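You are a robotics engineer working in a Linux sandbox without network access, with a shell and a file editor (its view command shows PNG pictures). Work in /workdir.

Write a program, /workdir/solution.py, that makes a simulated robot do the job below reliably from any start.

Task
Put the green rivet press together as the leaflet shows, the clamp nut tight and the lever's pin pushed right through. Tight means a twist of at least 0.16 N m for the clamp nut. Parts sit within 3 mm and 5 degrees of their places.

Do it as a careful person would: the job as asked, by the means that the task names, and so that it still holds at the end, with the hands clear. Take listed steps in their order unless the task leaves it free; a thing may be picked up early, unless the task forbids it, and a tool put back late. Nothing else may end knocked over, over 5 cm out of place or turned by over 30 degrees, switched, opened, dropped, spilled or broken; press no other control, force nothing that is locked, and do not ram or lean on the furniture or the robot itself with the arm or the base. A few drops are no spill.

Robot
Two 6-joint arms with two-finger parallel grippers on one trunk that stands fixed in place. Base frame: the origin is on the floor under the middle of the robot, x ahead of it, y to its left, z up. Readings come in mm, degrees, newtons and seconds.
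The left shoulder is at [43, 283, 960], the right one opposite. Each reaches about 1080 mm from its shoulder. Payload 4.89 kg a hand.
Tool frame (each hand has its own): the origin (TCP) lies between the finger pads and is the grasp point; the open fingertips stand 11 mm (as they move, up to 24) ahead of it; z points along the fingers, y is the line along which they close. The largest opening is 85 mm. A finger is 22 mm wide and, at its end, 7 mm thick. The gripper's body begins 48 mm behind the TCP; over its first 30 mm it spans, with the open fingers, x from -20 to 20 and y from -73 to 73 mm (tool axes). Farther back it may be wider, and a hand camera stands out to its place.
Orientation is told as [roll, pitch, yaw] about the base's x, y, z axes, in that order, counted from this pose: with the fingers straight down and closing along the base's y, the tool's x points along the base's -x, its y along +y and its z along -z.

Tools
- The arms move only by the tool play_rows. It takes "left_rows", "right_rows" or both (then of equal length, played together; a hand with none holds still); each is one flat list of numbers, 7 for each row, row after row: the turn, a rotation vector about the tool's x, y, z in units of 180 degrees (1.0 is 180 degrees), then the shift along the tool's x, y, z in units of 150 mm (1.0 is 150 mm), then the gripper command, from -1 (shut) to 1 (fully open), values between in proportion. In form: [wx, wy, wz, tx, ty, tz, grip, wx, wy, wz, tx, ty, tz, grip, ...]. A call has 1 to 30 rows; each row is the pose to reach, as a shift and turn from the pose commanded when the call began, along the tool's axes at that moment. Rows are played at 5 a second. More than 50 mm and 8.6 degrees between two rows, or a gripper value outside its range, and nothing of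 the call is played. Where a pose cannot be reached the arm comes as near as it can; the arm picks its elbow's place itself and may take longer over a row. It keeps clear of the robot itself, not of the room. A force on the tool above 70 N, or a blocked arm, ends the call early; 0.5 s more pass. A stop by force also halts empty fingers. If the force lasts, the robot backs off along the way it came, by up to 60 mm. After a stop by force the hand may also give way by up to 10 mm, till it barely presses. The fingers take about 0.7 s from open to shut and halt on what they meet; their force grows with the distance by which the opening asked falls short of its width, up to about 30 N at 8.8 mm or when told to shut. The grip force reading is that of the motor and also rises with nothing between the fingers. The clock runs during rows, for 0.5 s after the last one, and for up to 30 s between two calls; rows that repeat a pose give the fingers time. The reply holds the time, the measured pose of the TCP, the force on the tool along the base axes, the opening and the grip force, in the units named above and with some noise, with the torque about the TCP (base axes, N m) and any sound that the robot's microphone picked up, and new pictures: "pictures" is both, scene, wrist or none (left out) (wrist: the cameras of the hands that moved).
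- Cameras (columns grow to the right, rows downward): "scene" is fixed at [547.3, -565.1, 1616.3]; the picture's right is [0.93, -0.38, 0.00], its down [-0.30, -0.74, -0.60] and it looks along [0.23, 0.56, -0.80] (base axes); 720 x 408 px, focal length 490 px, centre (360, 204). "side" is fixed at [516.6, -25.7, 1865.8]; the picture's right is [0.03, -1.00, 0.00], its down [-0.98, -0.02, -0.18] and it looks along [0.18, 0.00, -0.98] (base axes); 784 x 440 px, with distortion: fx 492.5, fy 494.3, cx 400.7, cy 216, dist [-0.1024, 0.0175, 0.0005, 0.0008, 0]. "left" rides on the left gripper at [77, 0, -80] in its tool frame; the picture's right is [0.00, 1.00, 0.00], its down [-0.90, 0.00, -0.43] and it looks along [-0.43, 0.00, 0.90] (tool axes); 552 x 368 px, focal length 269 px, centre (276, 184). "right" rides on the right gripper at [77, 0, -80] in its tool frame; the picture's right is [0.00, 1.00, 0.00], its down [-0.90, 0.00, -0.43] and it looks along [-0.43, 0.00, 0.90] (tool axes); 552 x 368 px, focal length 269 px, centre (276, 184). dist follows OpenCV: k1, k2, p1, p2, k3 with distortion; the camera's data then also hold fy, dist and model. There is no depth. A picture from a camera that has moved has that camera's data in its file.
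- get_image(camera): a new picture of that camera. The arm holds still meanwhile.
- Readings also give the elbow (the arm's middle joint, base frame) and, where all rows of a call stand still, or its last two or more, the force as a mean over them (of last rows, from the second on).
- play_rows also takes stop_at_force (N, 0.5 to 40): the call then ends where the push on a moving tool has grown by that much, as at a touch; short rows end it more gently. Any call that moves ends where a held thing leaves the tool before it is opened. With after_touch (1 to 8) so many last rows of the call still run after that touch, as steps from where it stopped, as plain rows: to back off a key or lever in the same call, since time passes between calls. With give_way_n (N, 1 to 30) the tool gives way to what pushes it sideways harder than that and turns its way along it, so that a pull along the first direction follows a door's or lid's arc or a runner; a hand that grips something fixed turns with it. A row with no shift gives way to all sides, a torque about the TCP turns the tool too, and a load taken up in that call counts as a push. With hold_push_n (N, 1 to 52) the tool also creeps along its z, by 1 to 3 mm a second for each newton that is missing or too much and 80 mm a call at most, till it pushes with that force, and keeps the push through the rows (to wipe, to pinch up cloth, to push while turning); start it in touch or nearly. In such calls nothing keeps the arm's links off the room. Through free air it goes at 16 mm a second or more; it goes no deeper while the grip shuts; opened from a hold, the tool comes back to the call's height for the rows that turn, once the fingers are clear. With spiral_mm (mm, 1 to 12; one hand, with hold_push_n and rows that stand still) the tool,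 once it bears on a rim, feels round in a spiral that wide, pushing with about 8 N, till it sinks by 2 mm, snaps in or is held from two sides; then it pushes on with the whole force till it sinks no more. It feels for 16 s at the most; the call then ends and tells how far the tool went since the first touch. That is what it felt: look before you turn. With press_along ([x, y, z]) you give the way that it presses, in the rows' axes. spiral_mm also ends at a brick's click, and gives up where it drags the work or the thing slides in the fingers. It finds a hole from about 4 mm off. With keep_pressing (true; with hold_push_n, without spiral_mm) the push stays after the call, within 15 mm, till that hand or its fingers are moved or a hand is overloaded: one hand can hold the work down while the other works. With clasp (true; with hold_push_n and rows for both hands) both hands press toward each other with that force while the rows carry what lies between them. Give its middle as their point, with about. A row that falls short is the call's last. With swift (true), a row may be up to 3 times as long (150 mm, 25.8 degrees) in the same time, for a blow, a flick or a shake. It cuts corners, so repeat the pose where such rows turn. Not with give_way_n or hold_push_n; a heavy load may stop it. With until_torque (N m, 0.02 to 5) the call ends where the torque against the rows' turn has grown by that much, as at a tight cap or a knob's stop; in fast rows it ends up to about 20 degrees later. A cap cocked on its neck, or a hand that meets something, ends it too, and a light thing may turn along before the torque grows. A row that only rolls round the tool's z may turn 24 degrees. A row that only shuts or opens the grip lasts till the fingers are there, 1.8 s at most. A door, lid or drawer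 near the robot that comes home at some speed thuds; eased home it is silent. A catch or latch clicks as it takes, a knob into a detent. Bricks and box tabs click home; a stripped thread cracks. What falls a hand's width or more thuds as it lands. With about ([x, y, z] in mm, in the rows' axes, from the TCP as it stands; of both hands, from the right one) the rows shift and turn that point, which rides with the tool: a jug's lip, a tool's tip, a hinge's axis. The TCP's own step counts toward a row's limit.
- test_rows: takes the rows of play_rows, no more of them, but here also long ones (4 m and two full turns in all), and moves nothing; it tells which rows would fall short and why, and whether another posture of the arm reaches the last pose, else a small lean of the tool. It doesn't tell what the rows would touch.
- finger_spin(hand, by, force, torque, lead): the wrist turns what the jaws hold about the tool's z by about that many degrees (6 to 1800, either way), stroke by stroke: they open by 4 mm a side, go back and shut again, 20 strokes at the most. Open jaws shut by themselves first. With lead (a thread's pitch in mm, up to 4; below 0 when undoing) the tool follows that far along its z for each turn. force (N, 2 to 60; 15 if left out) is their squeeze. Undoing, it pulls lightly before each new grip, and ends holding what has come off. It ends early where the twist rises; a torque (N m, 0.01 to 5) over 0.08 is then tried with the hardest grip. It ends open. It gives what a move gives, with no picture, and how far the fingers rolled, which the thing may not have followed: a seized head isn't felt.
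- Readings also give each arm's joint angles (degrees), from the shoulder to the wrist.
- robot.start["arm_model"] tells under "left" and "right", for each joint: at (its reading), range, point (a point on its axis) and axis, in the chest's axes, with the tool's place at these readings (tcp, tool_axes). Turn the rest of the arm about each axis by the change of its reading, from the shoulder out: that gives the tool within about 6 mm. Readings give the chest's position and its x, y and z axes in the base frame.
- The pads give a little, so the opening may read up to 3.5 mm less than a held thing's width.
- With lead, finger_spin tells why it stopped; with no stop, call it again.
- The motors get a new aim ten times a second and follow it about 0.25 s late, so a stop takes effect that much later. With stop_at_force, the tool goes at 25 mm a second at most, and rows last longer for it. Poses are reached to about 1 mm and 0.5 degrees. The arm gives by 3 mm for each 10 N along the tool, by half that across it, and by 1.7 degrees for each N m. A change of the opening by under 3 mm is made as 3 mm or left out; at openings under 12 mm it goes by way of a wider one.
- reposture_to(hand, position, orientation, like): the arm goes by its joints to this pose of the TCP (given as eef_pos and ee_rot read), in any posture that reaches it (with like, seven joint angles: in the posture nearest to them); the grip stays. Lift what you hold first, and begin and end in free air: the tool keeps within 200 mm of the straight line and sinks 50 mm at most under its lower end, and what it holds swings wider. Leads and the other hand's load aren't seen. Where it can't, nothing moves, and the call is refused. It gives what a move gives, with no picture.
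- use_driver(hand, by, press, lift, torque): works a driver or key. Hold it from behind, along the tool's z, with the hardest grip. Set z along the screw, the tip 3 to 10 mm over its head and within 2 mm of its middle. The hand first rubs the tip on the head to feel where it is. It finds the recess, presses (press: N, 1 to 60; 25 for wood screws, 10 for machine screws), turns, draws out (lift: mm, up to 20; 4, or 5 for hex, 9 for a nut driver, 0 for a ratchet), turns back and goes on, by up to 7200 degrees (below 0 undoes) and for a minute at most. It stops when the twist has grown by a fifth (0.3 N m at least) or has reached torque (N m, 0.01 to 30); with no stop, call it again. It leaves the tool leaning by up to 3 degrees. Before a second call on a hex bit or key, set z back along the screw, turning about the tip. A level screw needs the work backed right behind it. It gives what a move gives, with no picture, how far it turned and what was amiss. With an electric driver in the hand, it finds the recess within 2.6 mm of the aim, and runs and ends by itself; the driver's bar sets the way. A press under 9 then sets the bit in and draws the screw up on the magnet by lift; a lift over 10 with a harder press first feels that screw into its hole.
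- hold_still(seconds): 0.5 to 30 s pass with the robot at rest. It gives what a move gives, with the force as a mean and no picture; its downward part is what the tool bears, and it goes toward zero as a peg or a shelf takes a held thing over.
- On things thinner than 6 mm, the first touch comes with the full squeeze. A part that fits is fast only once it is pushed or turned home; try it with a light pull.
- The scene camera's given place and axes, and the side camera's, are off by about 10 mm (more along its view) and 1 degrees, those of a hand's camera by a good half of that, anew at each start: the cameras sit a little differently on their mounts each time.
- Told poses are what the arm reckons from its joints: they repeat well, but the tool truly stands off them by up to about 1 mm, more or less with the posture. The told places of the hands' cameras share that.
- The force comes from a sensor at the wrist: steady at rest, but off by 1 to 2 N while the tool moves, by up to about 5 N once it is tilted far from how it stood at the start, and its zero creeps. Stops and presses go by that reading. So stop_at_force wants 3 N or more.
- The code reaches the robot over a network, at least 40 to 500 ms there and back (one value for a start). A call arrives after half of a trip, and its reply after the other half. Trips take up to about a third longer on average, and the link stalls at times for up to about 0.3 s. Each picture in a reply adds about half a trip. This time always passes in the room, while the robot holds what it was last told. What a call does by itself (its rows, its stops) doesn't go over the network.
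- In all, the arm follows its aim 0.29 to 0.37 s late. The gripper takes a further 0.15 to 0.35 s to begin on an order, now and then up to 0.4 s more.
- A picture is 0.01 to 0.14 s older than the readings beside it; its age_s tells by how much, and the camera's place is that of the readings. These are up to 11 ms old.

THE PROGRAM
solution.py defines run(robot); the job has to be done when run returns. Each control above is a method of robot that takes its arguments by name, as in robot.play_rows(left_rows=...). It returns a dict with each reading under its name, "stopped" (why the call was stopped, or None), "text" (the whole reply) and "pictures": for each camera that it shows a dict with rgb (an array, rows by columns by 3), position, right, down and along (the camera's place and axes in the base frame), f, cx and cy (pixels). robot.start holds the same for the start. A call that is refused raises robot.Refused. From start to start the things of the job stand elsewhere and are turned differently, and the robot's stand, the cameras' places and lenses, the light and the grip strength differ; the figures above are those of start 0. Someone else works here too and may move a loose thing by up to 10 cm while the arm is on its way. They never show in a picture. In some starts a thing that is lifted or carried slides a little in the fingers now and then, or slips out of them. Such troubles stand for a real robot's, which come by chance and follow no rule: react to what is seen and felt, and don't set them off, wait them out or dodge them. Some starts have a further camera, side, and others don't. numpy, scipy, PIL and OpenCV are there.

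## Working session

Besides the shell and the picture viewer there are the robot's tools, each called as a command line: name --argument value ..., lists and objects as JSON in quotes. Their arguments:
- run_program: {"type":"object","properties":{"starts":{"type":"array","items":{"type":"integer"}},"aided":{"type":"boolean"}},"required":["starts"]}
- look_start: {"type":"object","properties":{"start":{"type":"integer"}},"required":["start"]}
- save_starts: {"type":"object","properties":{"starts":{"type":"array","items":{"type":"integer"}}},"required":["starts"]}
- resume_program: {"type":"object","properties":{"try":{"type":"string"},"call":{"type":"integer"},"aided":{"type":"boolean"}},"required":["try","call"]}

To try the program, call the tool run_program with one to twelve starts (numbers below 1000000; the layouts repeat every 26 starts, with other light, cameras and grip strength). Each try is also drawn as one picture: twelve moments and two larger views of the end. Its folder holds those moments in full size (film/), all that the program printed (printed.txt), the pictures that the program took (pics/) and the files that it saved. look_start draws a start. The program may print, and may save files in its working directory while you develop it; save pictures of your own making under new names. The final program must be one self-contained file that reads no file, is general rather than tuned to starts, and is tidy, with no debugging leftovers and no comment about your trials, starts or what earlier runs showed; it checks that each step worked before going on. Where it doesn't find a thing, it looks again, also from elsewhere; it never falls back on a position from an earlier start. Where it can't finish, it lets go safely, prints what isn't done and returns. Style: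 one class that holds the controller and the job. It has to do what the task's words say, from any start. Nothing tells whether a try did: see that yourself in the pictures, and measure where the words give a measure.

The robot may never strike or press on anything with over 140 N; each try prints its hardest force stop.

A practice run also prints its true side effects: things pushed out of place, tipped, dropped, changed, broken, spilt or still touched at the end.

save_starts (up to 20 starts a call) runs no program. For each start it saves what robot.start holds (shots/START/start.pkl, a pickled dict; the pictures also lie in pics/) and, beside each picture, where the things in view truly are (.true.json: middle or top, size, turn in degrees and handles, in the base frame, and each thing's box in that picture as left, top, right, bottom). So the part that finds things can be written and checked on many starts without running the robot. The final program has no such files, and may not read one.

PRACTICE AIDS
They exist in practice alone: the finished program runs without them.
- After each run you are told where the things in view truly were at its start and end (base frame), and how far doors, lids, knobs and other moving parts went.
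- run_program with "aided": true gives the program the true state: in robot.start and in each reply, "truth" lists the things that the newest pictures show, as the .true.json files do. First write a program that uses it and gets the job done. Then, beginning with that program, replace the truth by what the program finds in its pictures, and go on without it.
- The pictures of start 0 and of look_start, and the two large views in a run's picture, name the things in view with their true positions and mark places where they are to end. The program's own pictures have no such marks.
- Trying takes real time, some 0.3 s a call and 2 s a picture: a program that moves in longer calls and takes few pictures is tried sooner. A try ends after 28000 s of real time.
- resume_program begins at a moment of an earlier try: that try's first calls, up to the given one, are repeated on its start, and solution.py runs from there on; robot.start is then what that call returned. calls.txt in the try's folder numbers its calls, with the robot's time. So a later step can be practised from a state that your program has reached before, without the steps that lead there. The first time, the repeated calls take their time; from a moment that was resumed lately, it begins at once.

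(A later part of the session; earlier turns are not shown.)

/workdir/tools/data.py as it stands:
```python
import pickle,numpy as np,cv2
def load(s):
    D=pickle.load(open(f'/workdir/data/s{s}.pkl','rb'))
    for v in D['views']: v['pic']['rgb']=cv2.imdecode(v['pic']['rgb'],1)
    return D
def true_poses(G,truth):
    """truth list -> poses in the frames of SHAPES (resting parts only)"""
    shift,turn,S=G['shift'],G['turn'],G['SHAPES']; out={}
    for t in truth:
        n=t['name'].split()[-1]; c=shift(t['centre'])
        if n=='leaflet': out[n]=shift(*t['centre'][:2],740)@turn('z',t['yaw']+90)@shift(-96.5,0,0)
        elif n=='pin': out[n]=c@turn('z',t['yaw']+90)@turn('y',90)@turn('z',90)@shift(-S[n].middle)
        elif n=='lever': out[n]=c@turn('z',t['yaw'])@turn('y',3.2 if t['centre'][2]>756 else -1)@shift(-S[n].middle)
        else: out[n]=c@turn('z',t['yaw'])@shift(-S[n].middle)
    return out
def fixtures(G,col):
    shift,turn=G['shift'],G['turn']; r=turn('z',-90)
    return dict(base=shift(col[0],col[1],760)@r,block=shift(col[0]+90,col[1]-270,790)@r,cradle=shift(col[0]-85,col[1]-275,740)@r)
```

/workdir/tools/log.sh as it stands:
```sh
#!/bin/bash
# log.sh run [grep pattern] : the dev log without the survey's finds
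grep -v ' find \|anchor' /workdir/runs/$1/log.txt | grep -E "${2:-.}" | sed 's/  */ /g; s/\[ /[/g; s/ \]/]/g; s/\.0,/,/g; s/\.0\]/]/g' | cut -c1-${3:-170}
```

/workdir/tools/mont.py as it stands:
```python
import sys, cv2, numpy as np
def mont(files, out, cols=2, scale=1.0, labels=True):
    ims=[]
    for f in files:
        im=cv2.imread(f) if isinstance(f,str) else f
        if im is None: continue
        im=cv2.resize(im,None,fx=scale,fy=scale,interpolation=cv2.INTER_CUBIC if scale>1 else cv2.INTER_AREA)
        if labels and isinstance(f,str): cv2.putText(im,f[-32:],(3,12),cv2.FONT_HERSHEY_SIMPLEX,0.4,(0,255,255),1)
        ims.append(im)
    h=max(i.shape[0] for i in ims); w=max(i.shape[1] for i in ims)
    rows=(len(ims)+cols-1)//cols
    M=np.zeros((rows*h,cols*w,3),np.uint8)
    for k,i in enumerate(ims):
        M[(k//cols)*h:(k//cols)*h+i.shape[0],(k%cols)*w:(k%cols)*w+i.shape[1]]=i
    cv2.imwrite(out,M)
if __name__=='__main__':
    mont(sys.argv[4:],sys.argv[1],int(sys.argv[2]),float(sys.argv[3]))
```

```bash
cd /workdir; cat tools/off.py
```

```text
"""offline harness"""
import sys,time,pickle,glob; sys.path.insert(0,'/workdir/tools')
from data import *
from mont import mont
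exec(''.join(open(f).read() for f in sorted(glob.glob('/workdir/src/[1-5]_*.py'))))
np.set_printoptions(precision=1, suppress=True, linewidth=200)
class Off(RivetPress):
    def __init__(self):
        self.bench_colour={}; self.where={}; self.mount_error={h:np.eye(4) for h in HANDS}; self.robot=self; self.held={}; self.done=[]; self.handled=set(); self.mishaps=dict.fromkeys(SEATS,0); self.last_seen={}
        a=np.radians(25.5); M=shift(77.6,0,-80.1); M[:3,:3]=[[0,-np.cos(a),-np.sin(a)],[1,0,0],[0,-np.sin(a),np.cos(a)]]
        self.mount={h:M for h in HANDS}; self.shoulder={'left':np.array([60,420,960.]),'right':np.array([60,-420,960.])}
        self.aim={h:shift(self.shoulder[h]+[460,0,100])@attitude(0) for h in HANDS}; self.cur={'gap':85}; self.opening=dict.fromkeys(HANDS,85)
    def get_image(self,camera): return {'pictures':{camera:self.cur['pic']}}
    def tool(self,h): return self.cur['tools'][h] if 'tools' in self.cur else shift(0,0,3000)
    def gap(self,h): return self.cur['gaps'][h] if 'gaps' in self.cur else self.cur['gap']
    def view(self,v):
        self.cur=v; w=self.look(v['h']); w.rgb=v['pic']['rgb']; w.truth=v.get('truth'); w.tag=v.get('tag'); return w
    def saved(self,run,n,state=True):
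        f=f'/workdir/runs/{run}/view{n:04d}.pkl'; v=pickle.load(open(f,'rb')); v['h']=v['hand']; v['pic']['rgb']=cv2.imdecode(v['pic']['rgb'],1)
        if state:
            for k in 'where mount mount_error bench bench_colour done'.split(): setattr(self,k,v[k])
            self.held={h:SimpleNamespace(**l) for h,l in v['held'].items()}; self.aim=dict(v['tools'])
        return self.view(v)
G=globals()
def numbers(run): return sorted(int(f[-8:-4]) for f in glob.glob(f'/workdir/runs/{run}/view*.pkl'))
def draw(b,view,things,sc=2,crop=None,flip=True):
    im=cv2.resize(view.rgb[...,::-1],None,fx=sc,fy=sc,interpolation=cv2.INTER_CUBIC); im=(255*(im/255.)**.8).astype(np.uint8); allp=[]
    for n,T in things.items():
        P=apply(T,outline_of(SHAPES[n],apply(invert(T),b.eye(view)[:3,3]))[0]); uv=b.project(view,P)[0]; allp.append(uv)
        for q in (uv[b.in_sight(view,n,T,P)]+.5)*sc-.5: cv2.circle(im,tuple(np.round(q*8).astype(int)),7,(255,0,255),-1,cv2.LINE_AA,3)
    if crop:
        c=(np.vstack(allp).mean(0)*sc).astype(int); im=cv2.getRectSubPix(im,(crop,crop),tuple(map(float,c)))
    return np.ascontiguousarray(im[::-1,::-1] if flip else im)
```

```bash
cd /workdir && tools/log.sh 036_start1 . 200 | sed -n '/STEP hang/,$p'; for r in 031_start0 031_start2 031_start4 031_start6 031_start7 033_start0; do echo == $r; tools/log.sh $r . 170 | sed -n '/STEP hang/,$p' | grep -v 'head \['; done
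```

```text
[607 1742s] STEP hang_lever cpu 80
[607 1742s] plan lever right cost 1.9 open 28 w 10 pick [729.9 253.8 771.5] yaw 90 lean 30 -> [838. -131.6 928.5] yaw 89 lean 28 0s
[607 1742s] plan pin none 0s
[607 1742s] RELAY pin right cost 6.4 open 26 w 8 pick [994.8 -309.7 770.] yaw 21 lean 15 -> [706.2 0. 770.1] yaw -0 lean 15 2s
[611 1754s] polish pin col 0.48 sup 0.78 err [0.1 -0.5 -0.2] true [989, -311, 748] yaw -67 tilt 90
[614 1760s] polish pin col 0.49 sup 0.74 err [0.4 -0.2 -0.] true [989, -311, 748] yaw -67 tilt 90
[621 1772s] hold pin gap 8.0 shift [-0.2 0.1 -0.3] turn [0. -0. 0.] sup 0.78 err [0. 0.7 0.3] true [989, -312, 793] yaw -68 tilt 90
[627 1792s] plan pin left cost 4.3 open 36 w 18 pick [677.2 0. 770.] yaw 0 lean 15 -> [807.3 -13.4 923.7] yaw -1 lean 15 1s
[633 1811s] polish pin col 0.35 sup 0.70 err [0.1 -0.2 -0.1] true [698, -1, 748] yaw -90 tilt 90
[636 1817s] polish pin col 0.37 sup 0.74 err [0. -0.1 -0.2] true [698, -1, 748] yaw -90 tilt 90
[643 1830s] hold pin gap 18.1 shift [-1.2 -0. -0.4] turn [0. 0. 0.] sup 0.71 err [0.9 0.4 -0.1] true [698, -1, 793] yaw -91 tilt 90
[643 1830s] plan lever right cost 1.9 open 28 w 10 pick [729.9 253.8 771.5] yaw 90 lean 30 -> [838. -131.6 928.5] yaw 89 lean 28 0s
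[650 1853s] polish lever col 0.40 sup 0.80 err [0.4 -0. 0.6] true [728, 269, 751] yaw -91 tilt 9
[650 1853s] plan lever right cost 1.8 open 28 w 10 pick [728. 252.7 771.7] yaw 89 lean 30 -> [838. -131.7 928.5] yaw 89 lean 28 0s
[654 1859s] polish lever col 0.41 sup 0.80 err [0.6 -0.2 0.9] true [728, 269, 751] yaw -91 tilt 9
[657 1865s] polish lever col 0.40 sup 0.82 err [0.4 -0.9 0.9] true [728, 269, 751] yaw -91 tilt 9
[663 1877s] hold lever gap 10.1 shift [0.1 0.1 -0.1] turn [0. -1. 0.] sup 0.70 err [-0.2 -0.1 1.5] true [729, 268, 796] yaw -91 tilt 0
[670 1899s] ACROSS lever [835, -41.7, 982.5] [0.2, -39.9, -0.2] 12s
[672 1899s] head [-0. -0.5 60.1] [-0. 0.7 -0.8] sup 0.41 err [-1.4 -0.6 -0.2] true [840, 11, 866] yaw -91 tilt 1
[672 1899s] hold lever gap 10.1 shift [1. -0.1 0.5] turn [0. -0.4 0.1] sup 0.73 err [0.3 -0.8 0.2] true [837, -144, 914] yaw -91 tilt 2
[673 1904s] correct lever 2.27 [-1.3 0.7 -0.4] [-0.4 -0.1 0.3]
[675 1904s] head [-0. -0.4 60.] [-0. 0.8 -0.6] sup 0.36 err [-1.1 -0.6 -0.3] true [840, 11, 866] yaw -91 tilt 1
[675 1904s] hold lever gap 10.1 shift [-0. 0. 0.] turn [-0. -0. -0.] sup 0.69 err [-0.2 -0.7 0.6] true [836, -144, 913] yaw -91 tilt 2
[676 1909s] correct lever 1.12 [0.9 0.5 -0.] [-0.1 0.2 -0.1]
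[682 1918s] head [-0.4 -0.4 60.1] [-0. 0.8 -0.6] sup 0.51 err [-1.2 -0.3 -0.2] true [840, 11, 866] yaw -91 tilt 1
[682 1918s] hold lever gap 10.1 shift [-2.2 0.1 2.4] turn [0. -1. 0.1] sup 0.74 err [0.2 2.4 -0.6] true [839, -116, 906] yaw -90 tilt 2
[682 1918s] push lever PECKS 21.6 -0.1 [1.8, -1.7, -1.7]
[683 1923s] correct lever 4.70 [-2.4 -2.3 1.8] [-0.8 -0.2 -0.]
[685 1923s] head [-0.3 -0.5 60.] [-0. 0.8 -0.6] sup 0.35 err [-1.2 -0.3 -0.3] true [840, 11, 866] yaw -91 tilt 1
[685 1923s] hold lever gap 10.1 shift [-0. 0.1 0.] turn [0. -0.1 0.1] sup 0.73 err [-0. 2.3 -0.2] true [837, -119, 907] yaw -91 tilt 3
[686 1928s] correct lever 1.05 [0.1 0.6 0.2] [-0.2 -0.1 0.3]
[689 1932s] head [-0.3 0.5 60.2] [0. 0.7 -0.6] sup 0.69 err [0.7 -0.3 0.] true [839, 11, 866] yaw -91 tilt 1
[689 1932s] hold pin gap 18.1 shift [-1. 0.3 -0.6] turn [0. 0. -0.] sup 0.60 err [0.6 0.1 -0.2] true [790, -13, 902] yaw -91 tilt 89
[690 1935s] correct pin 0.55 [-0.3 -0.1 -0.5] [-0. -0.2 0.]
[695 1946s] head [-0.2 0.7 60.4] [0. 0.3 2.1] sup 0.62 err [-0.2 -0.1 0.4] true [842, 11, 866] yaw -88 tilt 1
[695 1946s] hold pin gap 15.6 shift [-0.9 -1.1 -0.3] turn [28.9 0. -7.8] sup 0.24 DOUBT err [21.8 -1.5 1.1] true [810, -14, 899] yaw -92 tilt 95
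[695 1946s] push pin PECKS 9.0 -2.7 [-15.4, 0, 0.2]
[697 1952s] pinned True [-1. -0.4 0.2] [5.7, -3.7, -1]
[702 1964s] home True [0. 2.5 -17.9] [-4.8, 0.9, 4]
[706 1969s] head [-0.1 0.4 60.] [0.1 0.5 -1.1] sup 0.49 err [0.2 -0.3 -0.1] true [839, 11, 866] yaw -91 tilt 1
[706 1969s] hold lever gap 10.1 shift [-0.4 -0.2 -1.] turn [0. -0.5 0.5] sup 0.68 err [-0.5 2. 0.3] true [837, -119, 908] yaw -91 tilt 3
[709 1974s] head [-0.1 0.4 60.] [0. 0.5 -1.2] sup 0.42 err [0.2 -0.4 -0.1] true [839, 11, 866] yaw -91 tilt 1
[709 1974s] hold lever gap 10.1 shift [0.3 0. -0.1] turn [0. 0. -0.2] sup 0.70 err [0.2 2. 0.9] true [838, -119, 908] yaw -90 tilt 3
[712 1978s] head [-0.1 0.2 60.2] [0.1 0.5 -1.3] sup 0.40 err [-0.1 -0.3 0.1] true [839, 11, 866] yaw -91 tilt 1
[712 1978s] hold lever gap 10.1 shift [0.1 0. 0.2] turn [0. -0. -0.3] sup 0.73 err [-0.6 1.8 0.5] true [840, -119, 908] yaw -90 tilt 3
[717 1988s] head [-0.4 0.5 60.1] [0. 0.5 -0.9] sup 0.72 err [0.5 0. -0.] true [839, 11, 866] yaw -91 tilt 1
[717 1988s] sits lever False [-0.9 0.8 0.2] sup 0.21 col 0.03 err [-119.7 7.2 147.3] true [958, -122, 751] yaw -133 tilt 171
Not done: straightening
[723 2008s] END cpu 109
== 031_start0
[422 1053s] STEP hang_lever cpu 148
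[422 1053s] plan lever right cost 3.9 open 28 w 10 pick [704.5 -204.3 781.] yaw -270 lean 20 -> [788.4 -57.9 930.3] yaw 89 lean 13 0s
[422 1053s] plan pin none 0s
[422 1053s] RELAY pin right cost 4.7 open 27 w 18 pick [868.9 -307.3 770.1] yaw 14 lean 20 -> [615.1 30. 770.4] yaw 0 lean 20 2s
[430 1073s] polish pin col 0.52 sup 0.85 err [0.1 0.3 0.1] true [894, -302, 748] yaw -79 tilt 90
[433 1077s] polish pin col 0.50 sup 0.81 err [0.2 0.5 0.2] true [894, -302, 748] yaw -79 tilt 90
[439 1087s] hold pin gap 17.9 shift [0. 0.1 -0.2] turn [0. 0. 0.] sup 0.84 err [0.9 0.8 0.4] true [893, -302, 793] yaw -80 tilt 90
[443 1094s] hold pin gap 17.9 shift [-0. 0.2 -0.2] turn [0. -0. 0.1] sup 0.82 err [0.4 0.9 1.3] true [639, 29, 802] yaw -90 tilt 90
[448 1105s] plan pin left cost 4.2 open 36 w 18 pick [617.2 30.1 770.6] yaw -0 lean 15 -> [756.9 37.1 924.1] yaw -1 lean 15 1s
[455 1125s] polish pin col 0.39 sup 0.81 err [-0.4 1.1 0.5] true [639, 29, 748] yaw -90 tilt 90
[458 1130s] polish pin col 0.37 sup 0.79 err [-0.1 1. 0.5] true [639, 29, 748] yaw -90 tilt 90
[464 1139s] hold pin gap 17.9 shift [0.1 0.3 0.1] turn [-0. -0. 0.] sup 0.80 err [0.3 1.1 0.5] true [639, 29, 793] yaw -91 tilt 90
[464 1139s] plan lever right cost 3.9 open 28 w 10 pick [704.5 -204.3 781.] yaw -270 lean 20 -> [788.4 -57.9 930.3] yaw 89 lean 13 0s
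[470 1154s] polish lever col 0.42 sup 0.81 err [0.2 0.4 0.5] true [705, -210, 758] yaw -90 tilt 3
[475 1162s] polish lever col 0.42 sup 0.81 err [0. 0.5 0.7] true [705, -210, 758] yaw -90 tilt 3
[481 1172s] hold lever gap 9.9 shift [-0. 0.2 -0.5] turn [-0. 1.4 0.2] sup 0.75 DOUBT err [0.1 -0.4 0.2] true [705, -210, 804] yaw -90 tilt 3
[487 1185s] ACROSS lever [769.7, 21, 977.1] [-0.1, -54.8, -30.1] 8s
[489 1185s] hold lever gap 9.9 shift [-0.2 0. 0.3] turn [-0. 0. -0.1] sup 0.60 err [-0.7 -0. 1.5] true [789, -93, 914] yaw -90 tilt 3
[490 1188s] correct lever 2.40 [-0.8 0.6 -1.4] [0.2 -0. -0.3]
[492 1188s] hold lever gap 9.9 shift [0.1 0.2 0.8] turn [-0. -0.7 0.1] sup 0.69 err [-0.8 0.6 -0.5] true [788, -93, 913] yaw -91 tilt 3
[493 1192s] correct lever 4.45 [-0.1 0.3 2.8] [-0.8 -0.1 -0.]
[495 1192s] hold lever gap 9.9 shift [0.3 0. 0.3] turn [-0. -0.1 0.1] sup 0.66 err [-0.9 0.8 0.2] true [788, -93, 915] yaw -91 tilt 3
[496 1195s] correct lever 2.10 [0.5 -0.1 -1.1] [0.1 -0.1 0.5]
[498 1195s] hold lever gap 9.9 shift [-0.3 -0. -0.2] turn [-0. -0. -0.] sup 0.69 err [-0.7 0. -0.6] true [788, -92, 915] yaw -90 tilt 3
[499 1199s] correct lever 0.75 [0.2 -0.3 -0.1] [-0.1 -0.1 -0.1]
[502 1203s] hold lever gap 9.9 shift [-0.5 0. 0.4] turn [-0. -0. 0.] sup 0.64 err [-0.6 0.6 -0.1] true [789, -65, 908] yaw -90 tilt 3
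[502 1203s] push lever -0.3 [0.3, 0, -3.4]
[503 1206s] correct lever 0.85 [-0.5 0.1 0.] [-0.3 0.3 0.]
[505 1206s] hold lever gap 9.9 shift [-0.1 0. -0.] turn [-0. 0. -0.] sup 0.64 err [-0.4 1.1 0.1] true [788, -65, 907] yaw -90 tilt 4
[506 1209s] correct lever 1.17 [0.4 -0.6 0.8] [0.1 0.1 0.2]
[509 1214s] hold pin gap 17.9 shift [0.1 0.2 0.1] turn [0. 0. 0.] sup 0.85 err [-0.3 0.2 0.7] true [741, 38, 901] yaw -91 tilt 90
[510 1216s] correct pin 1.10 [-0.7 0.5 0.3] [0. 0.1 -0.9]
[512 1222s] hold pin gap 17.9 shift [0.5 0.3 -0.3] turn [0. -0. 0.] sup 0.79 err [0.2 -0. 0.9] true [782, 37, 901] yaw -91 tilt 90
[512 1222s] push pin -4.1 [-12.1, -0.3, -0.2]
[514 1225s] pinned True [-0.8 0. 1.3] [7.2, -0.8, -4.7]
[517 1229s] standoff 1.7 err [-0.8 0. 0.8] true [778, 37, 901] yaw -90 tilt 91
[523 1240s] standoff 2.4 err [-1.9 0.2 1.9] true [778, 37, 900] yaw -90 tilt 93
[529 1252s] standoff 2.6 err [-1.1 0.9 1.9] true [777, 36, 900] yaw -90 tilt 93
[535 1264s] standoff 2.7 err [-1. -0.1 1.8] true [777, 37, 900] yaw -90 tilt 93
[537 1264s] hold lever gap 9.9 shift [-0.2 -0.1 -1.1] turn [0. 0.8 0.3] sup 0.62 err [-0. 0.8 0.5] true [787, -65, 910] yaw -90 tilt 5
[540 1268s] hold lever gap 9.9 shift [0.1 0.1 -0.3] turn [-0. 0.2 -0.1] sup 0.65 err [-0.4 1. 0.9] true [789, -66, 910] yaw -90 tilt 5
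[543 1271s] hold lever gap 9.9 shift [0. -0.1 0.] turn [-0. -0. -0.2] sup 0.67 err [-0.6 1. 0.9] true [790, -66, 910] yaw -90 tilt 5
[548 1280s] sits lever True [0.8 0.5 0.] sup 0.81 col 0.41 err [0.1 1.4 0.4] true [790, -66, 898] yaw -90 tilt 2
Not done: pin
[555 1298s] END cpu 170
== 031_start2
[519 1108s] STEP hang_lever cpu 147
[519 1108s] plan lever right cost 1.4 open 28 w 10 pick [763.2 -88.9 772.6] yaw 2 lean 20 -> [790.1 -77.2 929.9] yaw 90 lean 18 0s
[519 1108s] plan pin none 0s
[519 1108s] RELAY pin right cost 3.0 open 36 w 18 pick [841.8 -326. 770.1] yaw 5 lean 15 -> [617.2 30. 770.4] yaw 0 lean 15 1s
[522 1115s] polish pin col 0.53 sup 0.82 err [0.9 -0.1 0.] true [865, -322, 748] yaw -84 tilt 90
[525 1119s] polish pin col 0.50 sup 0.85 err [0.8 -0.4 0.1] true [865, -322, 748] yaw -84 tilt 90
[533 1130s] hold pin gap 17.9 shift [-1.1 0.1 -0.7] turn [-0. -0. -0.] sup 0.84 err [1.1 -0.3 0.7] true [865, -322, 793] yaw -84 tilt 90
[537 1137s] hold pin gap 17.9 shift [-1.2 0.1 -0.7] turn [-0. -0. -0.] sup 0.81 err [1.1 0.6 1.] true [639, 29, 802] yaw -90 tilt 90
[542 1147s] plan pin left cost 4.2 open 36 w 18 pick [618. 29.7 770.8] yaw -0 lean 15 -> [758.3 36.9 924.4] yaw -0 lean 15 1s
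[550 1166s] polish pin col 0.42 sup 0.80 err [-0.4 0.4 0.8] true [640, 29, 748] yaw -90 tilt 90
[553 1170s] polish pin col 0.40 sup 0.84 err [-0.2 0.3 0.8] true [640, 29, 748] yaw -90 tilt 90
[559 1179s] hold pin gap 17.9 shift [-0.1 0.1 -0.2] turn [-0. 0. -0.] sup 0.79 err [1. -0.2 0.4] true [639, 30, 793] yaw -90 tilt 90
[559 1179s] plan lever right cost 1.4 open 28 w 10 pick [763.2 -88.9 772.6] yaw 2 lean 20 -> [790.1 -77.2 929.9] yaw 90 lean 18 0s
[566 1194s] polish lever col 0.42 sup 0.69 err [-0.1 0.1 1.2] true [776, -88, 751] yaw -177 tilt 1
[570 1200s] polish lever col 0.40 sup 0.74 err [-0.9 0.4 1.8] true [776, -88, 751] yaw -177 tilt 1
[577 1210s] hold lever gap 9.9 shift [-0.5 0.1 -0.1] turn [0. -0.9 0.3] sup 0.68 err [-0.5 0.1 1.2] true [776, -88, 796] yaw -177 tilt 2
[584 1226s] ACROSS lever [768.8, 15.2, 976.5] [-0.6, -55, -14.4] 10s
[586 1226s] hold lever gap 9.9 shift [-1.2 0.2 0.6] turn [0. -1.5 0.4] sup 0.72 err [0.2 -0. 0.6] true [790, -93, 914] yaw -90 tilt 3
[587 1229s] correct lever 1.79 [0.7 -0.3 0.1] [0.1 -0.1 0.6]
[589 1229s] hold lever gap 9.9 shift [0. -0. -0.1] turn [0. -0. -0.] sup 0.70 err [-0.5 0.1 1.] true [791, -94, 914] yaw -90 tilt 3
[590 1232s] correct lever 0.87 [0.4 0.6 -0.] [-0.1 -0.1 0.1]
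[593 1236s] hold lever gap 9.9 shift [-0.3 0. 0.2] turn [0. -0.1 0.] sup 0.74 err [-0.6 0.2 0.6] true [792, -65, 907] yaw -90 tilt 3
[593 1236s] push lever 0.4 [-0.3, 0.3, -1.8]
[594 1239s] correct lever 1.50 [-0. -0.7 0.8] [-0.2 -0.2 0.3]
[596 1239s] hold lever gap 9.9 shift [-0.5 -0. 0.3] turn [0. 0. 0.] sup 0.71 err [-0.2 0.7 0.9] true [792, -66, 908] yaw -89 tilt 4
[597 1241s] correct lever 1.14 [-0.5 -0.4 -0.4] [0.1 0. -0.2]
[600 1246s] hold pin gap 17.9 shift [-0.1 0.1 -0.1] turn [-0. 0. -0.] sup 0.82 err [0.6 -0.3 0.8] true [741, 37, 901] yaw -90 tilt 89
[601 1247s] correct pin 0.52 [0.3 -0.2 0.1] [0. -0.1 -0.2]
[603 1253s] hold pin gap 17.9 shift [0.3 0.1 -0.2] turn [0. -0. -0.] sup 0.67 err [0.5 -0.1 0.4] true [783, 36, 901] yaw -89 tilt 90
[603 1253s] push pin -3.7 [0, -0.3, -1.3]
[605 1256s] pinned True [-0.6 -0.4 0.5] [2.9, -0.7, -2.8]
[608 1260s] standoff 1.2 err [-0.1 0. 1.] true [781, 36, 901] yaw -88 tilt 89
[610 1260s] hold lever gap 9.9 shift [0.1 -0.1 -0.4] turn [0. 0.1 0.3] sup 0.68 err [-0.5 0.6 1.5] true [791, -66, 907] yaw -90 tilt 4
[613 1263s] hold lever gap 9.9 shift [0.4 -0. -0.3] turn [0. 0.1 -0.1] sup 0.73 err [0.2 -0.3 0.9] true [790, -66, 908] yaw -90 tilt 4
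[616 1266s] hold lever gap 9.9 shift [-0.1 0. 0.2] turn [0. -0. 0.] sup 0.69 err [0.3 0.1 0.9] true [789, -66, 908] yaw -90 tilt 4
[621 1274s] sits lever True [-0.2 0.5 0.1] sup 0.84 col 0.43 err [0.2 0.6 0.5] true [789, -66, 898] yaw -90 tilt 2
The press is put together.
[627 1289s] END cpu 166
== 031_start4
[396 933s] STEP hang_lever cpu 166
[396 933s] plan lever right cost 1.4 open 28 w 10 pick [811.2 -212.2 771.5] yaw 68 lean 20 -> [839.2 -126.5 929.1] yaw 89 lean 16 0s
[396 933s] plan pin none 0s
[396 933s] RELAY pin right cost 2.9 open 36 w 18 pick [768.1 -390.4 769.7] yaw 25 lean 15 -> [677.2 -0. 769.6] yaw 0 lean 15 1s
[399 942s] polish pin col 0.47 sup 0.80 err [0.3 0.1 -0.4] true [789, -380, 748] yaw -63 tilt 90
[402 946s] polish pin col 0.44 sup 0.82 err [0.6 0.2 -0.3] true [789, -380, 748] yaw -63 tilt 90
[408 954s] hold pin gap 18.0 shift [-0.5 -0.1 -0.3] turn [0. -0. 0.1] sup 0.80 err [0.5 0.7 -0.6] true [789, -380, 793] yaw -63 tilt 90
[411 960s] hold pin gap 18.0 shift [-0.6 -0.1 -0.3] turn [0. -0. 0.] sup 0.79 err [0.4 0. -0.] true [699, 0, 803] yaw -90 tilt 90
[416 970s] plan pin left cost 4.2 open 36 w 18 pick [677.6 0.1 769.9] yaw 0 lean 15 -> [807.8 -12.7 923.5] yaw -1 lean 15 1s
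[424 990s] polish pin col 0.35 sup 0.78 err [1. 0.4 -0.2] true [699, 0, 748] yaw -90 tilt 90
[427 994s] polish pin col 0.38 sup 0.82 err [1.1 0.3 -0.2] true [699, 0, 748] yaw -90 tilt 90
[433 1003s] hold pin gap 18.0 shift [-0.4 0. -0.3] turn [-0. -0. 0.] sup 0.72 err [1.3 0.4 -0.4] true [699, 0, 793] yaw -90 tilt 90
[433 1003s] plan lever right cost 1.4 open 28 w 10 pick [811.2 -212.2 771.5] yaw 68 lean 20 -> [839.2 -126.5 929.1] yaw 89 lean 16 0s
[440 1020s] polish lever col 0.43 sup 0.75 err [0. 0.6 -1.5] true [816, -200, 753] yaw -112 tilt 0
[443 1024s] polish lever col 0.41 sup 0.75 err [0. 0.2 -1.2] true [816, -200, 753] yaw -112 tilt 0
[449 1033s] hold lever gap 10.0 shift [0.3 0.1 -0.3] turn [0. 0.4 0.1] sup 0.71 err [0. 0.2 -0.2] true [816, -200, 797] yaw -112 tilt 2
[455 1046s] ACROSS lever [817.9, -35.2, 976.7] [0.1, -55.2, -15] 8s
[457 1046s] hold lever gap 10.0 shift [0.2 0.1 -0.4] turn [0. -0.9 0.5] sup 0.62 err [-0. 0.2 0.] true [839, -144, 915] yaw -91 tilt 3
[458 1049s] correct lever 3.06 [-0.3 0.7 -1.] [-0.7 0.1 0.6]
[460 1049s] hold lever gap 10.0 shift [-0.2 -0.1 -0.3] turn [0. -0. -0.] sup 0.67 err [-1.1 0.1 0.6] true [839, -143, 914] yaw -90 tilt 3
[461 1052s] correct lever 1.72 [0.8 -0.4 -0.8] [-0.1 -0.2 -0.2]
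< truncated lines 157-166 >
...-0.2] true [790, -13, 901] yaw -90 tilt 90
[478 1074s] correct pin 1.56 [1.5 -0.3 0.4] [0. 0.1 0.1]
[479 1074s] hold pin gap 18.0 shift [-0.2 0.2 -0.5] turn [-0. -0. -0.] sup 0.70 err [0.2 0.1 0.3] true [792, -14, 901] yaw -90 tilt 90
[480 1076s] correct pin 1.03 [-0.6 0.8 -0.] [0. 0. -0.3]
[482 1081s] hold pin gap 18.0 shift [0. -0. -0.6] turn [-0. 0. -0.] sup 0.53 err [0.6 -0.8 -0.3] true [833, -13, 901] yaw -89 tilt 89
[482 1081s] push pin -3.5 [-2.1, -1.4, 0.1]
[484 1085s] pinned True [0.6 0. 0.7] [2.9, -2.3, -2.7]
[487 1088s] standoff 1.8 err [-0.8 -0.8 1.2] true [831, -13, 900] yaw -89 tilt 91
[493 1099s] standoff 1.6 err [-0.7 -0.8 1.3] true [831, -13, 900] yaw -89 tilt 91
[499 1110s] standoff 2.1 err [-1. -0.9 1.4] true [831, -13, 900] yaw -89 tilt 91
[505 1121s] standoff 1.5 err [-1.4 -1.1 1.3] true [832, -13, 900] yaw -89 tilt 91
[507 1121s] hold lever gap 10.0 shift [0.8 -0.2 -1.] turn [0. 0.2 0.3] sup 0.73 err [0. -0.7 0.5] true [841, -115, 907] yaw -90 tilt 4
[510 1124s] hold lever gap 10.0 shift [0.2 -0. -0.1] turn [0. 0.1 -0.] sup 0.73 err [0.3 -0.9 0.6] true [839, -115, 907] yaw -90 tilt 4
[515 1132s] sits lever True [0.4 0.4 0.2] sup 0.79 col 0.39 err [-0.4 0.6 -0.1] true [840, -116, 898] yaw -90 tilt 3
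The press is put together.
[520 1147s] END cpu 188
== 031_start6
[400 958s] STEP hang_lever cpu 167
[400 958s] ROLL 50.083212749714725
[405 975s] LOSE lever err [-0.3 -0.7 0.5] true [730, -323, 751] yaw 76 tilt 45
[409 980s] refind lever [721.7 -321.8 751.3] up 1.0 views 1 col 0.77 sup 0.72 err [-0.3 -0.8 -0.7] 3s
[409 980s] plan lever right cost 1.5 open 28 w 10 pick [724.5 -309.8 771.7] yaw -103 lean 20 -> [790.2 -126.7 929.4] yaw 90 lean 17 0s
[409 980s] plan pin none 0s
[409 980s] RELAY pin right cost 4.9 open 27 w 18 pick [876. -361.8 769.9] yaw -15 lean -10 -> [657. -0. 769.7] yaw 0 lean -10 2s
[412 990s] polish pin col 0.32 sup 0.69 err [-0.4 0.6 0.1] true [890, -365, 748] yaw -104 tilt 90
[415 994s] polish pin col 0.31 sup 0.66 err [-0.4 0.7 0.1] true [890, -365, 748] yaw -104 tilt 90
[421 1003s] hold pin gap 16.3 shift [-0.3 0.4 -0.2] turn [29.6 -0. 5.1] sup 0.59 err [-0.6 0.5 1.] true [890, -365, 792] yaw -103 tilt 90
[424 1011s] hold pin gap 16.3 shift [-0.4 0.2 -0.1] turn [0. 0. -0.] sup 0.48 err [-0.2 -0.4 0.9] true [670, 0, 802] yaw -88 tilt 91
[429 1022s] plan pin left cost 4.0 open 36 w 18 pick [647.4 -0.1 771.8] yaw -0 lean 15 -> [758.1 -12.9 923.8] yaw -0 lean 15 1s
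[435 1040s] polish pin col 0.18 sup 0.86 err [-0.3 -0.8 1.6] true [670, 0, 748] yaw -90 tilt 90
[439 1045s] polish pin col 0.19 sup 0.82 err [-0.1 -0.9 1.5] true [670, 0, 748] yaw -90 tilt 90
[445 1054s] hold pin gap 18.1 shift [-0.4 0.4 0.3] turn [-0. -0. -0.] sup 0.83 err [-0.1 0.2 1.8] true [670, -1, 793] yaw -89 tilt 90
[445 1054s] plan lever right cost 1.5 open 28 w 10 pick [724.5 -309.8 771.7] yaw -103 lean 20 -> [790.2 -126.7 929.4] yaw 90 lean 17 0s
[450 1068s] polish lever col 0.42 sup 0.77 err [-1.1 0. -0.6] true [722, -321, 752] yaw 77 tilt 3
[454 1074s] polish lever col 0.61 sup 0.68 err [-3.7 -11. -0.5] true [722, -321, 752] yaw 77 tilt 3
[454 1074s] plan lever right cost 1.5 open 28 w 10 pick [721.2 -320. 772.] yaw -104 lean 20 -> [790.2 -127. 929.3] yaw 90 lean 18 0s
[458 1078s] polish lever col 0.42 sup 0.75 err [-0.8 0.5 -0.5] true [722, -321, 752] yaw 77 tilt 3
[458 1078s] plan lever right cost 1.5 open 28 w 10 pick [724.1 -308.5 772.] yaw -104 lean 20 -> [790.2 -127. 929.3] yaw 90 lean 18 0s
[461 1082s] polish lever col 0.42 sup 0.76 err [-0.8 0.5 -0.5] true [722, -321, 752] yaw 77 tilt 3
[464 1086s] polish lever col 0.41 sup 0.76 err [-0.9 0.2 -0.6] true [722, -321, 752] yaw 77 tilt 3
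[471 1097s] hold lever gap 10.0 shift [-0.2 0.1 -0.1] turn [-0. 0.3 0.2] sup 0.73 err [0.2 -0.1 -0.4] true [721, -321, 797] yaw 77 tilt 0
[478 1117s] ACROSS lever [785.7, -38.5, 981.3] [-0.2, -39.9, -29.9] 8s
[480 1117s] hold lever gap 10.0 shift [-0.3 0. -1.9] turn [0. -1.1 0.3] sup 0.78 err [-0.1 -0. 1.8] true [791, -144, 915] yaw -90 tilt 2
[481 1120s] correct lever 4.49 [0.1 0.7 -1.5] [-1.4 0.1 -0.]
[483 1120s] hold lever gap 10.0 shift [0.1 0.1 -0.] turn [0. -0. -0.1] sup 0.80 err [0.3 -0.5 1.3] true [791, -144, 914] yaw -90 tilt 4
[484 1123s] correct lever 1.15 [-0.3 0.6 -0.2] [0.2 0.3 -0.2]
[487 1127s] hold lever gap 10.0 shift [0.5 -0. -0.] turn [0. -0.1 0.] sup 0.79 err [0.6 -1.1 1.1] true [790, -115, 907] yaw -90 tilt 3
[487 1127s] push lever 0.7 [-0.3, -0.3, -1.3]
[488 1130s] correct lever 1.13 [0.7 0.1 0.4] [-0.2 -0.2 0.]
[490 1130s] hold lever gap 10.0 shift [0.2 0. -0.2] turn [0. -0. -0.] sup 0.78 err [0.4 -0.8 1.6] true [791, -116, 907] yaw -90 tilt 4
[491 1133s] correct lever 2.04 [1.1 0.8 -0.1] [-0.1 0.3 0.4]
[494 1138s] hold pin gap 18.1 shift [-0.5 0.3 0.3] turn [0. 0. -0.] sup 0.76 err [-1. -0.2 1.6] true [743, -14, 900] yaw -91 tilt 89
[495 1139s] correct pin 0.62 [0.3 0.4 0.1] [0. -0.3 -0.1]
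[500 1149s] hold pin gap 18.1 shift [-0.2 0.4 -0.] turn [0. -0. -0.] sup 0.72 err [-0.2 0.2 1.4] true [783, -14, 900] yaw -88 tilt 91
[500 1149s] push pin PECKS 22.7 -1.4 [-15.1, 1.4, 1.8]
[502 1153s] pinned True [0. -0.7 -0.2] [1.5, -2.3, -0.1]
[505 1156s] standoff 1.8 err [-0.7 0.4 1.7] true [782, -14, 900] yaw -88 tilt 90
[511 1167s] standoff 2.1 err [-0.8 0.4 1.9] true [782, -14, 900] yaw -85 tilt 93
[517 1178s] standoff 2.2 err [-1. -0.3 1.9] true [782, -14, 900] yaw -80 tilt 93
[523 1190s] standoff 2.4 err [-1. -0.2 1.9] true [782, -14, 900] yaw -78 tilt 93
[525 1190s] hold lever gap 10.0 shift [-0.3 0. 0.7] turn [0. -0.8 0.2] sup 0.76 err [0.5 -0.6 1.3] true [792, -116, 906] yaw -90 tilt 3
[528 1193s] hold lever gap 10.0 shift [-0.2 0. 0.3] turn [0. -0. 0.] sup 0.79 err [0.7 -0.4 1.3] true [790, -116, 906] yaw -90 tilt 3
[531 1196s] hold lever gap 10.0 shift [0. -0. -0.2] turn [0. -0.1 0.] sup 0.79 err [0.5 -0.5 1.4] true [789, -116, 906] yaw -90 tilt 3
[536 1204s] sits lever True [0.1 -0.6 0.7] sup 0.81 col 0.39 err [0. -0.2 0.7] true [790, -116, 898] yaw -90 tilt 2
Not done: pin
[542 1220s] END cpu 194
== 031_start7
[418 980s] STEP hang_lever cpu 154
[418 980s] plan lever right cost 4.6 open 19 w 10 pick [738.1 -72.1 772.] yaw -211 lean 30 -> [790.4 -80.8 929.8] yaw 90 lean 27 0s
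[418 980s] plan pin none 0s
[418 980s] RELAY pin right cost 2.9 open 36 w 18 pick [935.1 -323.1 769.1] yaw 4 lean 15 -> [617.2 90. 769.1] yaw 0 lean 15 1s
[422 988s] polish pin col 0.38 sup 0.85 err [1.2 0.3 -0.8] true [958, -321, 748] yaw -85 tilt 90
[426 994s] polish pin col 0.38 sup 0.75 err [1.2 0.5 -0.7] true [958, -321, 748] yaw -85 tilt 90
[432 1003s] hold pin gap 17.9 shift [0.4 -0.1 -0.] turn [-0. 0. -0.1] sup 0.79 err [1. 0.3 0.2] true [958, -321, 792] yaw -85 tilt 90
[437 1013s] hold pin gap 17.9 shift [0.5 -0.1 -0.1] turn [-0. -0. -0.1] sup 0.84 err [1.2 0.3 -0.] true [639, 90, 802] yaw -90 tilt 90
[442 1024s] plan pin left cost 4.2 open 36 w 18 pick [617.8 90.1 769.5] yaw -0 lean 15 -> [757.9 37.5 923.1] yaw -0 lean 15 1s
[450 1043s] polish pin col 0.32 sup 0.83 err [-1.5 0.9 -0.5] true [640, 90, 748] yaw -90 tilt 90
[453 1047s] polish pin col 0.33 sup 0.81 err [-1.5 0.9 -0.7] true [640, 90, 748] yaw -90 tilt 90
[459 1056s] hold pin gap 17.9 shift [-0.1 0.1 0.2] turn [-0. 0. -0.] sup 0.77 err [-0.5 -0.1 -0.7] true [639, 91, 793] yaw -89 tilt 90
[459 1056s] plan lever right cost 4.6 open 19 w 10 pick [738.1 -72.1 772.] yaw -211 lean 30 -> [790.4 -80.8 929.8] yaw 90 lean 27 0s
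[467 1074s] polish lever col 0.38 sup 0.78 err [-1.1 -0. -0.2] true [725, -63, 751] yaw -31 tilt 1
[470 1079s] polish lever col 0.28 sup 0.76 err [-0.1 -0.3 0.3] true [725, -63, 751] yaw -31 tilt 1
[476 1088s] hold lever gap 9.9 shift [0.3 -0.1 -0.] turn [-0. -1.4 -0.1] sup 0.69 DOUBT err [0.2 -0. 0.8] true [725, -63, 796] yaw -31 tilt 2
[483 1104s] ACROSS lever [786, 10.8, 980.1] [0.1, -40.2, -0.1] 10s
[485 1104s] hold lever gap 9.9 shift [0.3 -0. 0.6] turn [-0. 0.3 0.1] sup 0.70 err [-0.3 0. 0.3] true [791, -92, 914] yaw -90 tilt 3
[486 1107s] correct lever 4.06 [-1.1 -2.1 -1.8] [0.9 0.1 0.1]
[488 1107s] hold lever gap 9.9 shift [0.1 -0. 0.] turn [-0. 0. 0.] sup 0.71 err [0.4 -0.5 -0.2] true [789, -94, 913] yaw -90 tilt 2
[489 1110s] correct lever 1.34 [0.7 0.9 -0.2] [-0.2 -0. 0.1]
[491 1110s] hold lever gap 9.9 shift [-0.2 -0. 0.1] turn [-0. 0. 0.] sup 0.68 err [0. -0.4 -0.2] true [790, -93, 912] yaw -90 tilt 2
[492 1113s] correct lever 1.75 [-0.7 -0.4 1.1] [0.2 -0.2 0.]
[494 1113s] hold lever gap 9.9 shift [0. 0. 0.1] turn [0. 0.1 -0.] sup 0.68 err [1. 0.1 -0.4] true [789, -94, 914] yaw -90 tilt 2
[495 1116s] correct lever 0.93 [-0.4 0.1 -0.7] [0. 0.3 0.]
[507 1132s] hold lever gap 9.9 shift [-0.8 0.3 1.8] turn [0. -1.1 0.2] sup 0.69 err [-0.4 1.1 -1.9] true [791, -65, 906] yaw -90 tilt 2
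[507 1132s] push lever PECKS 21.5 21.9 21.8 -0.8 [-0.5, -1.1, -3]
[508 1134s] correct lever 4.89 [-0.4 -1.4 2.4] [-1.2 -0.3 0.4]
[510 1134s] hold lever gap 9.9 shift [-0.1 0. 0.1] turn [0. 0. -0.] sup 0.67 err [0.4 1.2 -1.4] true [790, -67, 908] yaw -90 tilt 3
[511 1138s] correct lever 2.36 [-1.6 -0. -0.] [-0. 0.3 -0.4]
[514 1141s] hold pin gap 17.9 shift [0.1 0. 0.] turn [-0. 0. -0.] sup 0.65 err [-0.6 0.1 -0.4] true [741, 36, 901] yaw -90 tilt 89
[515 1143s] correct pin 1.06 [0.3 0.9 -0.2] [-0. -0.3 -0.2]
[526 1163s] hold pin gap 17.9 shift [0.5 0.1 -0.2] turn [-0. -0. -0.] sup 0.67 err [-0.5 -0.4 -1.3] true [782, 37, 901] yaw -90 tilt 91
[526 1163s] push pin PECKS 20.9 20.5 20.1 -2.2 [-10.9, -0.8, 0.4]
[528 1167s] pinned True [-1.6 -0.2 0.8] [3.1, 1.2, -3.3]
[531 1170s] standoff 3.9 err [-1.6 0.2 0.4] true [779, 36, 900] yaw -90 tilt 91
[537 1181s] standoff 4.6 err [-3.3 1. 0.6] true [780, 35, 900] yaw -86 tilt 93
[543 1193s] standoff 3.3 err [-2. 1. 0.6] true [780, 35, 900] yaw -86 tilt 93
[549 1204s] standoff 3.1 err [-1.9 0. 0.6] true [780, 36, 900] yaw -88 tilt 92
[551 1204s] hold lever gap 9.9 shift [-0.3 -0.1 -0.7] turn [0. 0.1 0.5] sup 0.67 err [-0.3 1.9 -0.5] true [790, -67, 907] yaw -90 tilt 4
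[554 1208s] hold lever gap 9.9 shift [0.1 -0. -0.] turn [0. -0. -0.] sup 0.67 err [-0.1 0.9 -0.4] true [790, -66, 907] yaw -90 tilt 4
[557 1211s] hold lever gap 9.9 shift [-0.1 0. 0.1] turn [0. -0. -0.] sup 0.67 err [0.2 2. -0.6] true [789, -67, 907] yaw -90 tilt 4
[562 1218s] sits lever True [0.1 -0.3 -0.3] sup 0.82 col 0.39 err [-0.3 1.5 -1.1] true [790, -67, 898] yaw -90 tilt 2
Not done: pin
[569 1236s] END cpu 179
== 033_start0
[423 1054s] STEP hang_lever cpu 1
[423 1054s] plan lever right cost 3.9 open 28 w 10 pick [704.5 -204.3 781.] yaw -270 lean 20 -> [788.4 -57.9 930.3] yaw 89 lean 13 0s
[423 1054s] plan pin none 0s
[423 1054s] RELAY pin right cost 4.7 open 27 w 18 pick [868.9 -307.3 770.1] yaw 14 lean 20 -> [615.1 30. 770.4] yaw 0 lean 20 2s
[430 1073s] polish pin col 0.52 sup 0.85 err [-0.1 0.3 0.1] true [894, -302, 748] yaw -79 tilt 90
[433 1078s] polish pin col 0.51 sup 0.76 err [0.3 -0. 0.2] true [894, -302, 748] yaw -79 tilt 90
[440 1089s] hold pin gap 17.9 shift [-0.2 0.2 -0.3] turn [-0. 0. -0.] sup 0.75 err [0.8 -0.3 0.3] true [894, -302, 793] yaw -79 tilt 90
[444 1096s] hold pin gap 17.9 shift [-0.2 0.2 -0.3] turn [-0. 0. -0.] sup 0.75 err [0.2 -0.2 1.1] true [640, 30, 802] yaw -89 tilt 90
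[449 1108s] plan pin left cost 4.2 open 36 w 18 pick [617.2 30.3 770.4] yaw -0 lean 15 -> [756.8 37.3 924.1] yaw -1 lean 15 1s
[457 1130s] polish pin col 0.41 sup 0.78 err [-0.4 0.9 0.3] true [639, 30, 748] yaw -89 tilt 90
[461 1136s] polish pin col 0.41 sup 0.79 err [0. 0.8 0.3] true [639, 30, 748] yaw -89 tilt 90
[467 1145s] hold pin gap 17.9 shift [-0.1 0.3 0.1] turn [0. -0. -0.] sup 0.81 err [-0.1 1.3 0.3] true [639, 30, 793] yaw -89 tilt 90
[467 1145s] plan lever right cost 3.9 open 28 w 10 pick [704.5 -204.3 781.] yaw -270 lean 20 -> [788.4 -57.9 930.3] yaw 89 lean 13 0s
[473 1161s] polish lever col 0.42 sup 0.83 err [0.1 0.4 0.6] true [705, -210, 758] yaw -90 tilt 3
[476 1166s] polish lever col 0.40 sup 0.80 err [-0. 0.6 0.8] true [705, -210, 758] yaw -90 tilt 3
[482 1176s] hold lever gap 9.9 shift [1.1 0.2 -0.3] turn [-0. 0.9 0.2] sup 0.74 err [0.4 -0.2 1.3] true [705, -210, 803] yaw -90 tilt 3
[490 1193s] ACROSS lever [769.2, 21.5, 977] [0.3, -55.3, -30.3] 10s
[492 1193s] hold lever gap 9.9 shift [0.5 0.3 1.] turn [-0. 0.6 0.2] sup 0.57 err [-0.8 1.2 -0.3] true [788, -93, 915] yaw -91 tilt 3
[493 1197s] correct lever 1.36 [0.3 -0.5 -0.7] [-0.3 0.1 0.2]
[495 1197s] hold lever gap 9.9 shift [-0.2 0.1 0.4] turn [-0. -0.2 0.] sup 0.63 err [-1. 1.1 -0.2] true [789, -93, 914] yaw -90 tilt 3
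[496 1201s] correct lever 1.59 [-0.2 -0.2 0.9] [-0.3 -0.1 0.1]
[498 1201s] hold lever gap 9.9 shift [-0.1 0. 0.] turn [-0. -0. 0.] sup 0.64 err [-0.1 1.9 -0.7] true [788, -94, 915] yaw -90 tilt 4
[499 1205s] correct lever 2.11 [-0.8 -0.4 0.9] [0.2 0.1 -0.6]
[501 1205s] hold lever gap 9.9 shift [0. -0. 0.1] turn [-0. 0. 0.] sup 0.67 err [-0.5 1.3 -0.5] true [787, -94, 916] yaw -91 tilt 3
[502 1209s] correct lever 2.54 [1.2 0.5 -1.] [-0.1 -0.3 0.5]
[505 1213s] hold lever gap 9.9 shift [-0.4 -0. 0.] turn [-0. -0.2 0.] sup 0.71 err [-0. 1.7 -0.1] true [789, -66, 908] yaw -90 tilt 3
[505 1213s] push lever 0.4 [0.5, 0.1, -3.1]
[506 1217s] correct lever 1.33 [-0.8 -0. 0.4] [-0.3 0.1 0.1]
[508 1217s] hold lever gap 9.9 shift [-0.1 0. 0.2] turn [-0. -0. 0.] sup 0.70 err [-0.1 2.4 -0.9] true [788, -66, 909] yaw -90 tilt 4
[509 1221s] correct lever 1.21 [0.1 -0.8 0.1] [-0. -0.2 0.3]
[513 1228s] hold pin gap 17.9 shift [-0.1 0.3 0.] turn [0. 0. 0.] sup 0.86 err [0.6 0.8 1.] true [739, 37, 901] yaw -90 tilt 89
[514 1229s] correct pin 1.35 [1. 0.3 -0.5] [-0. -0.1 -0.7]
[515 1229s] hold pin gap 17.9 shift [-0.1 0.3 0.] turn [0. 0. 0.] sup 0.86 err [0.1 0.1 0.8] true [741, 38, 900] yaw -91 tilt 90
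[516 1231s] correct pin 1.69 [-1.1 0.3 1.1] [0. 0.3 -0.5]
[517 1231s] hold pin gap 17.9 shift [-0.1 0.3 -0.] turn [0. 0. 0.] sup 0.86 err [-0.2 0.4 0.6] true [740, 38, 901] yaw -91 tilt 89
[518 1233s] correct pin 0.59 [0.3 -0.4 0.] [-0. -0.2 0.2]
[526 1249s] hold pin gap 17.9 shift [0.4 0.5 -0.3] turn [0. -0. -0.] sup 0.80 err [-0.3 0.6 0.9] true [783, 36, 901] yaw -90 tilt 89
[526 1249s] push pin PECKS 16.1 6.4 -4.5 [-6.9, -0.9, 0.5]
[528 1252s] pinned True [-1.1 -0.3 0.2] [5.9, 3.2, -3.5]
[533 1264s] home False [1.2 2.8 -25.6] [-2, -2.3, 0.5]
[537 1268s] hold lever gap 9.9 shift [0.4 -0.1 -1.1] turn [0. -0.4 0.] sup 0.68 err [0. 1.5 1.2] true [790, -67, 906] yaw -91 tilt 3
[540 1271s] hold lever gap 9.9 shift [0.2 0. -0.1] turn [0. 0. 0.] sup 0.72 err [-0.6 1.2 0.3] true [790, -67, 907] yaw -90 tilt 3
[543 1275s] hold lever gap 9.9 shift [0. -0.1 -0.1] turn [0. -0.1 -0.1] sup 0.69 err [-0. 1.3 0.5] true [790, -67, 907] yaw -90 tilt 3
[546 1279s] hold lever gap 9.9 shift [-0.1 -0. 0.1] turn [0. -0. -0.] sup 0.69 err [-0.3 1.1 0.4] true [789, -67, 907] yaw -90 tilt 3
[551 1288s] sits lever True [-0.4 -0.5 -0.1] sup 0.76 col 0.44 err [0. 1.4 0.3] true [789, -67, 898] yaw -90 tilt 2
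The press is put together.
[558 1306s] END cpu 35
```

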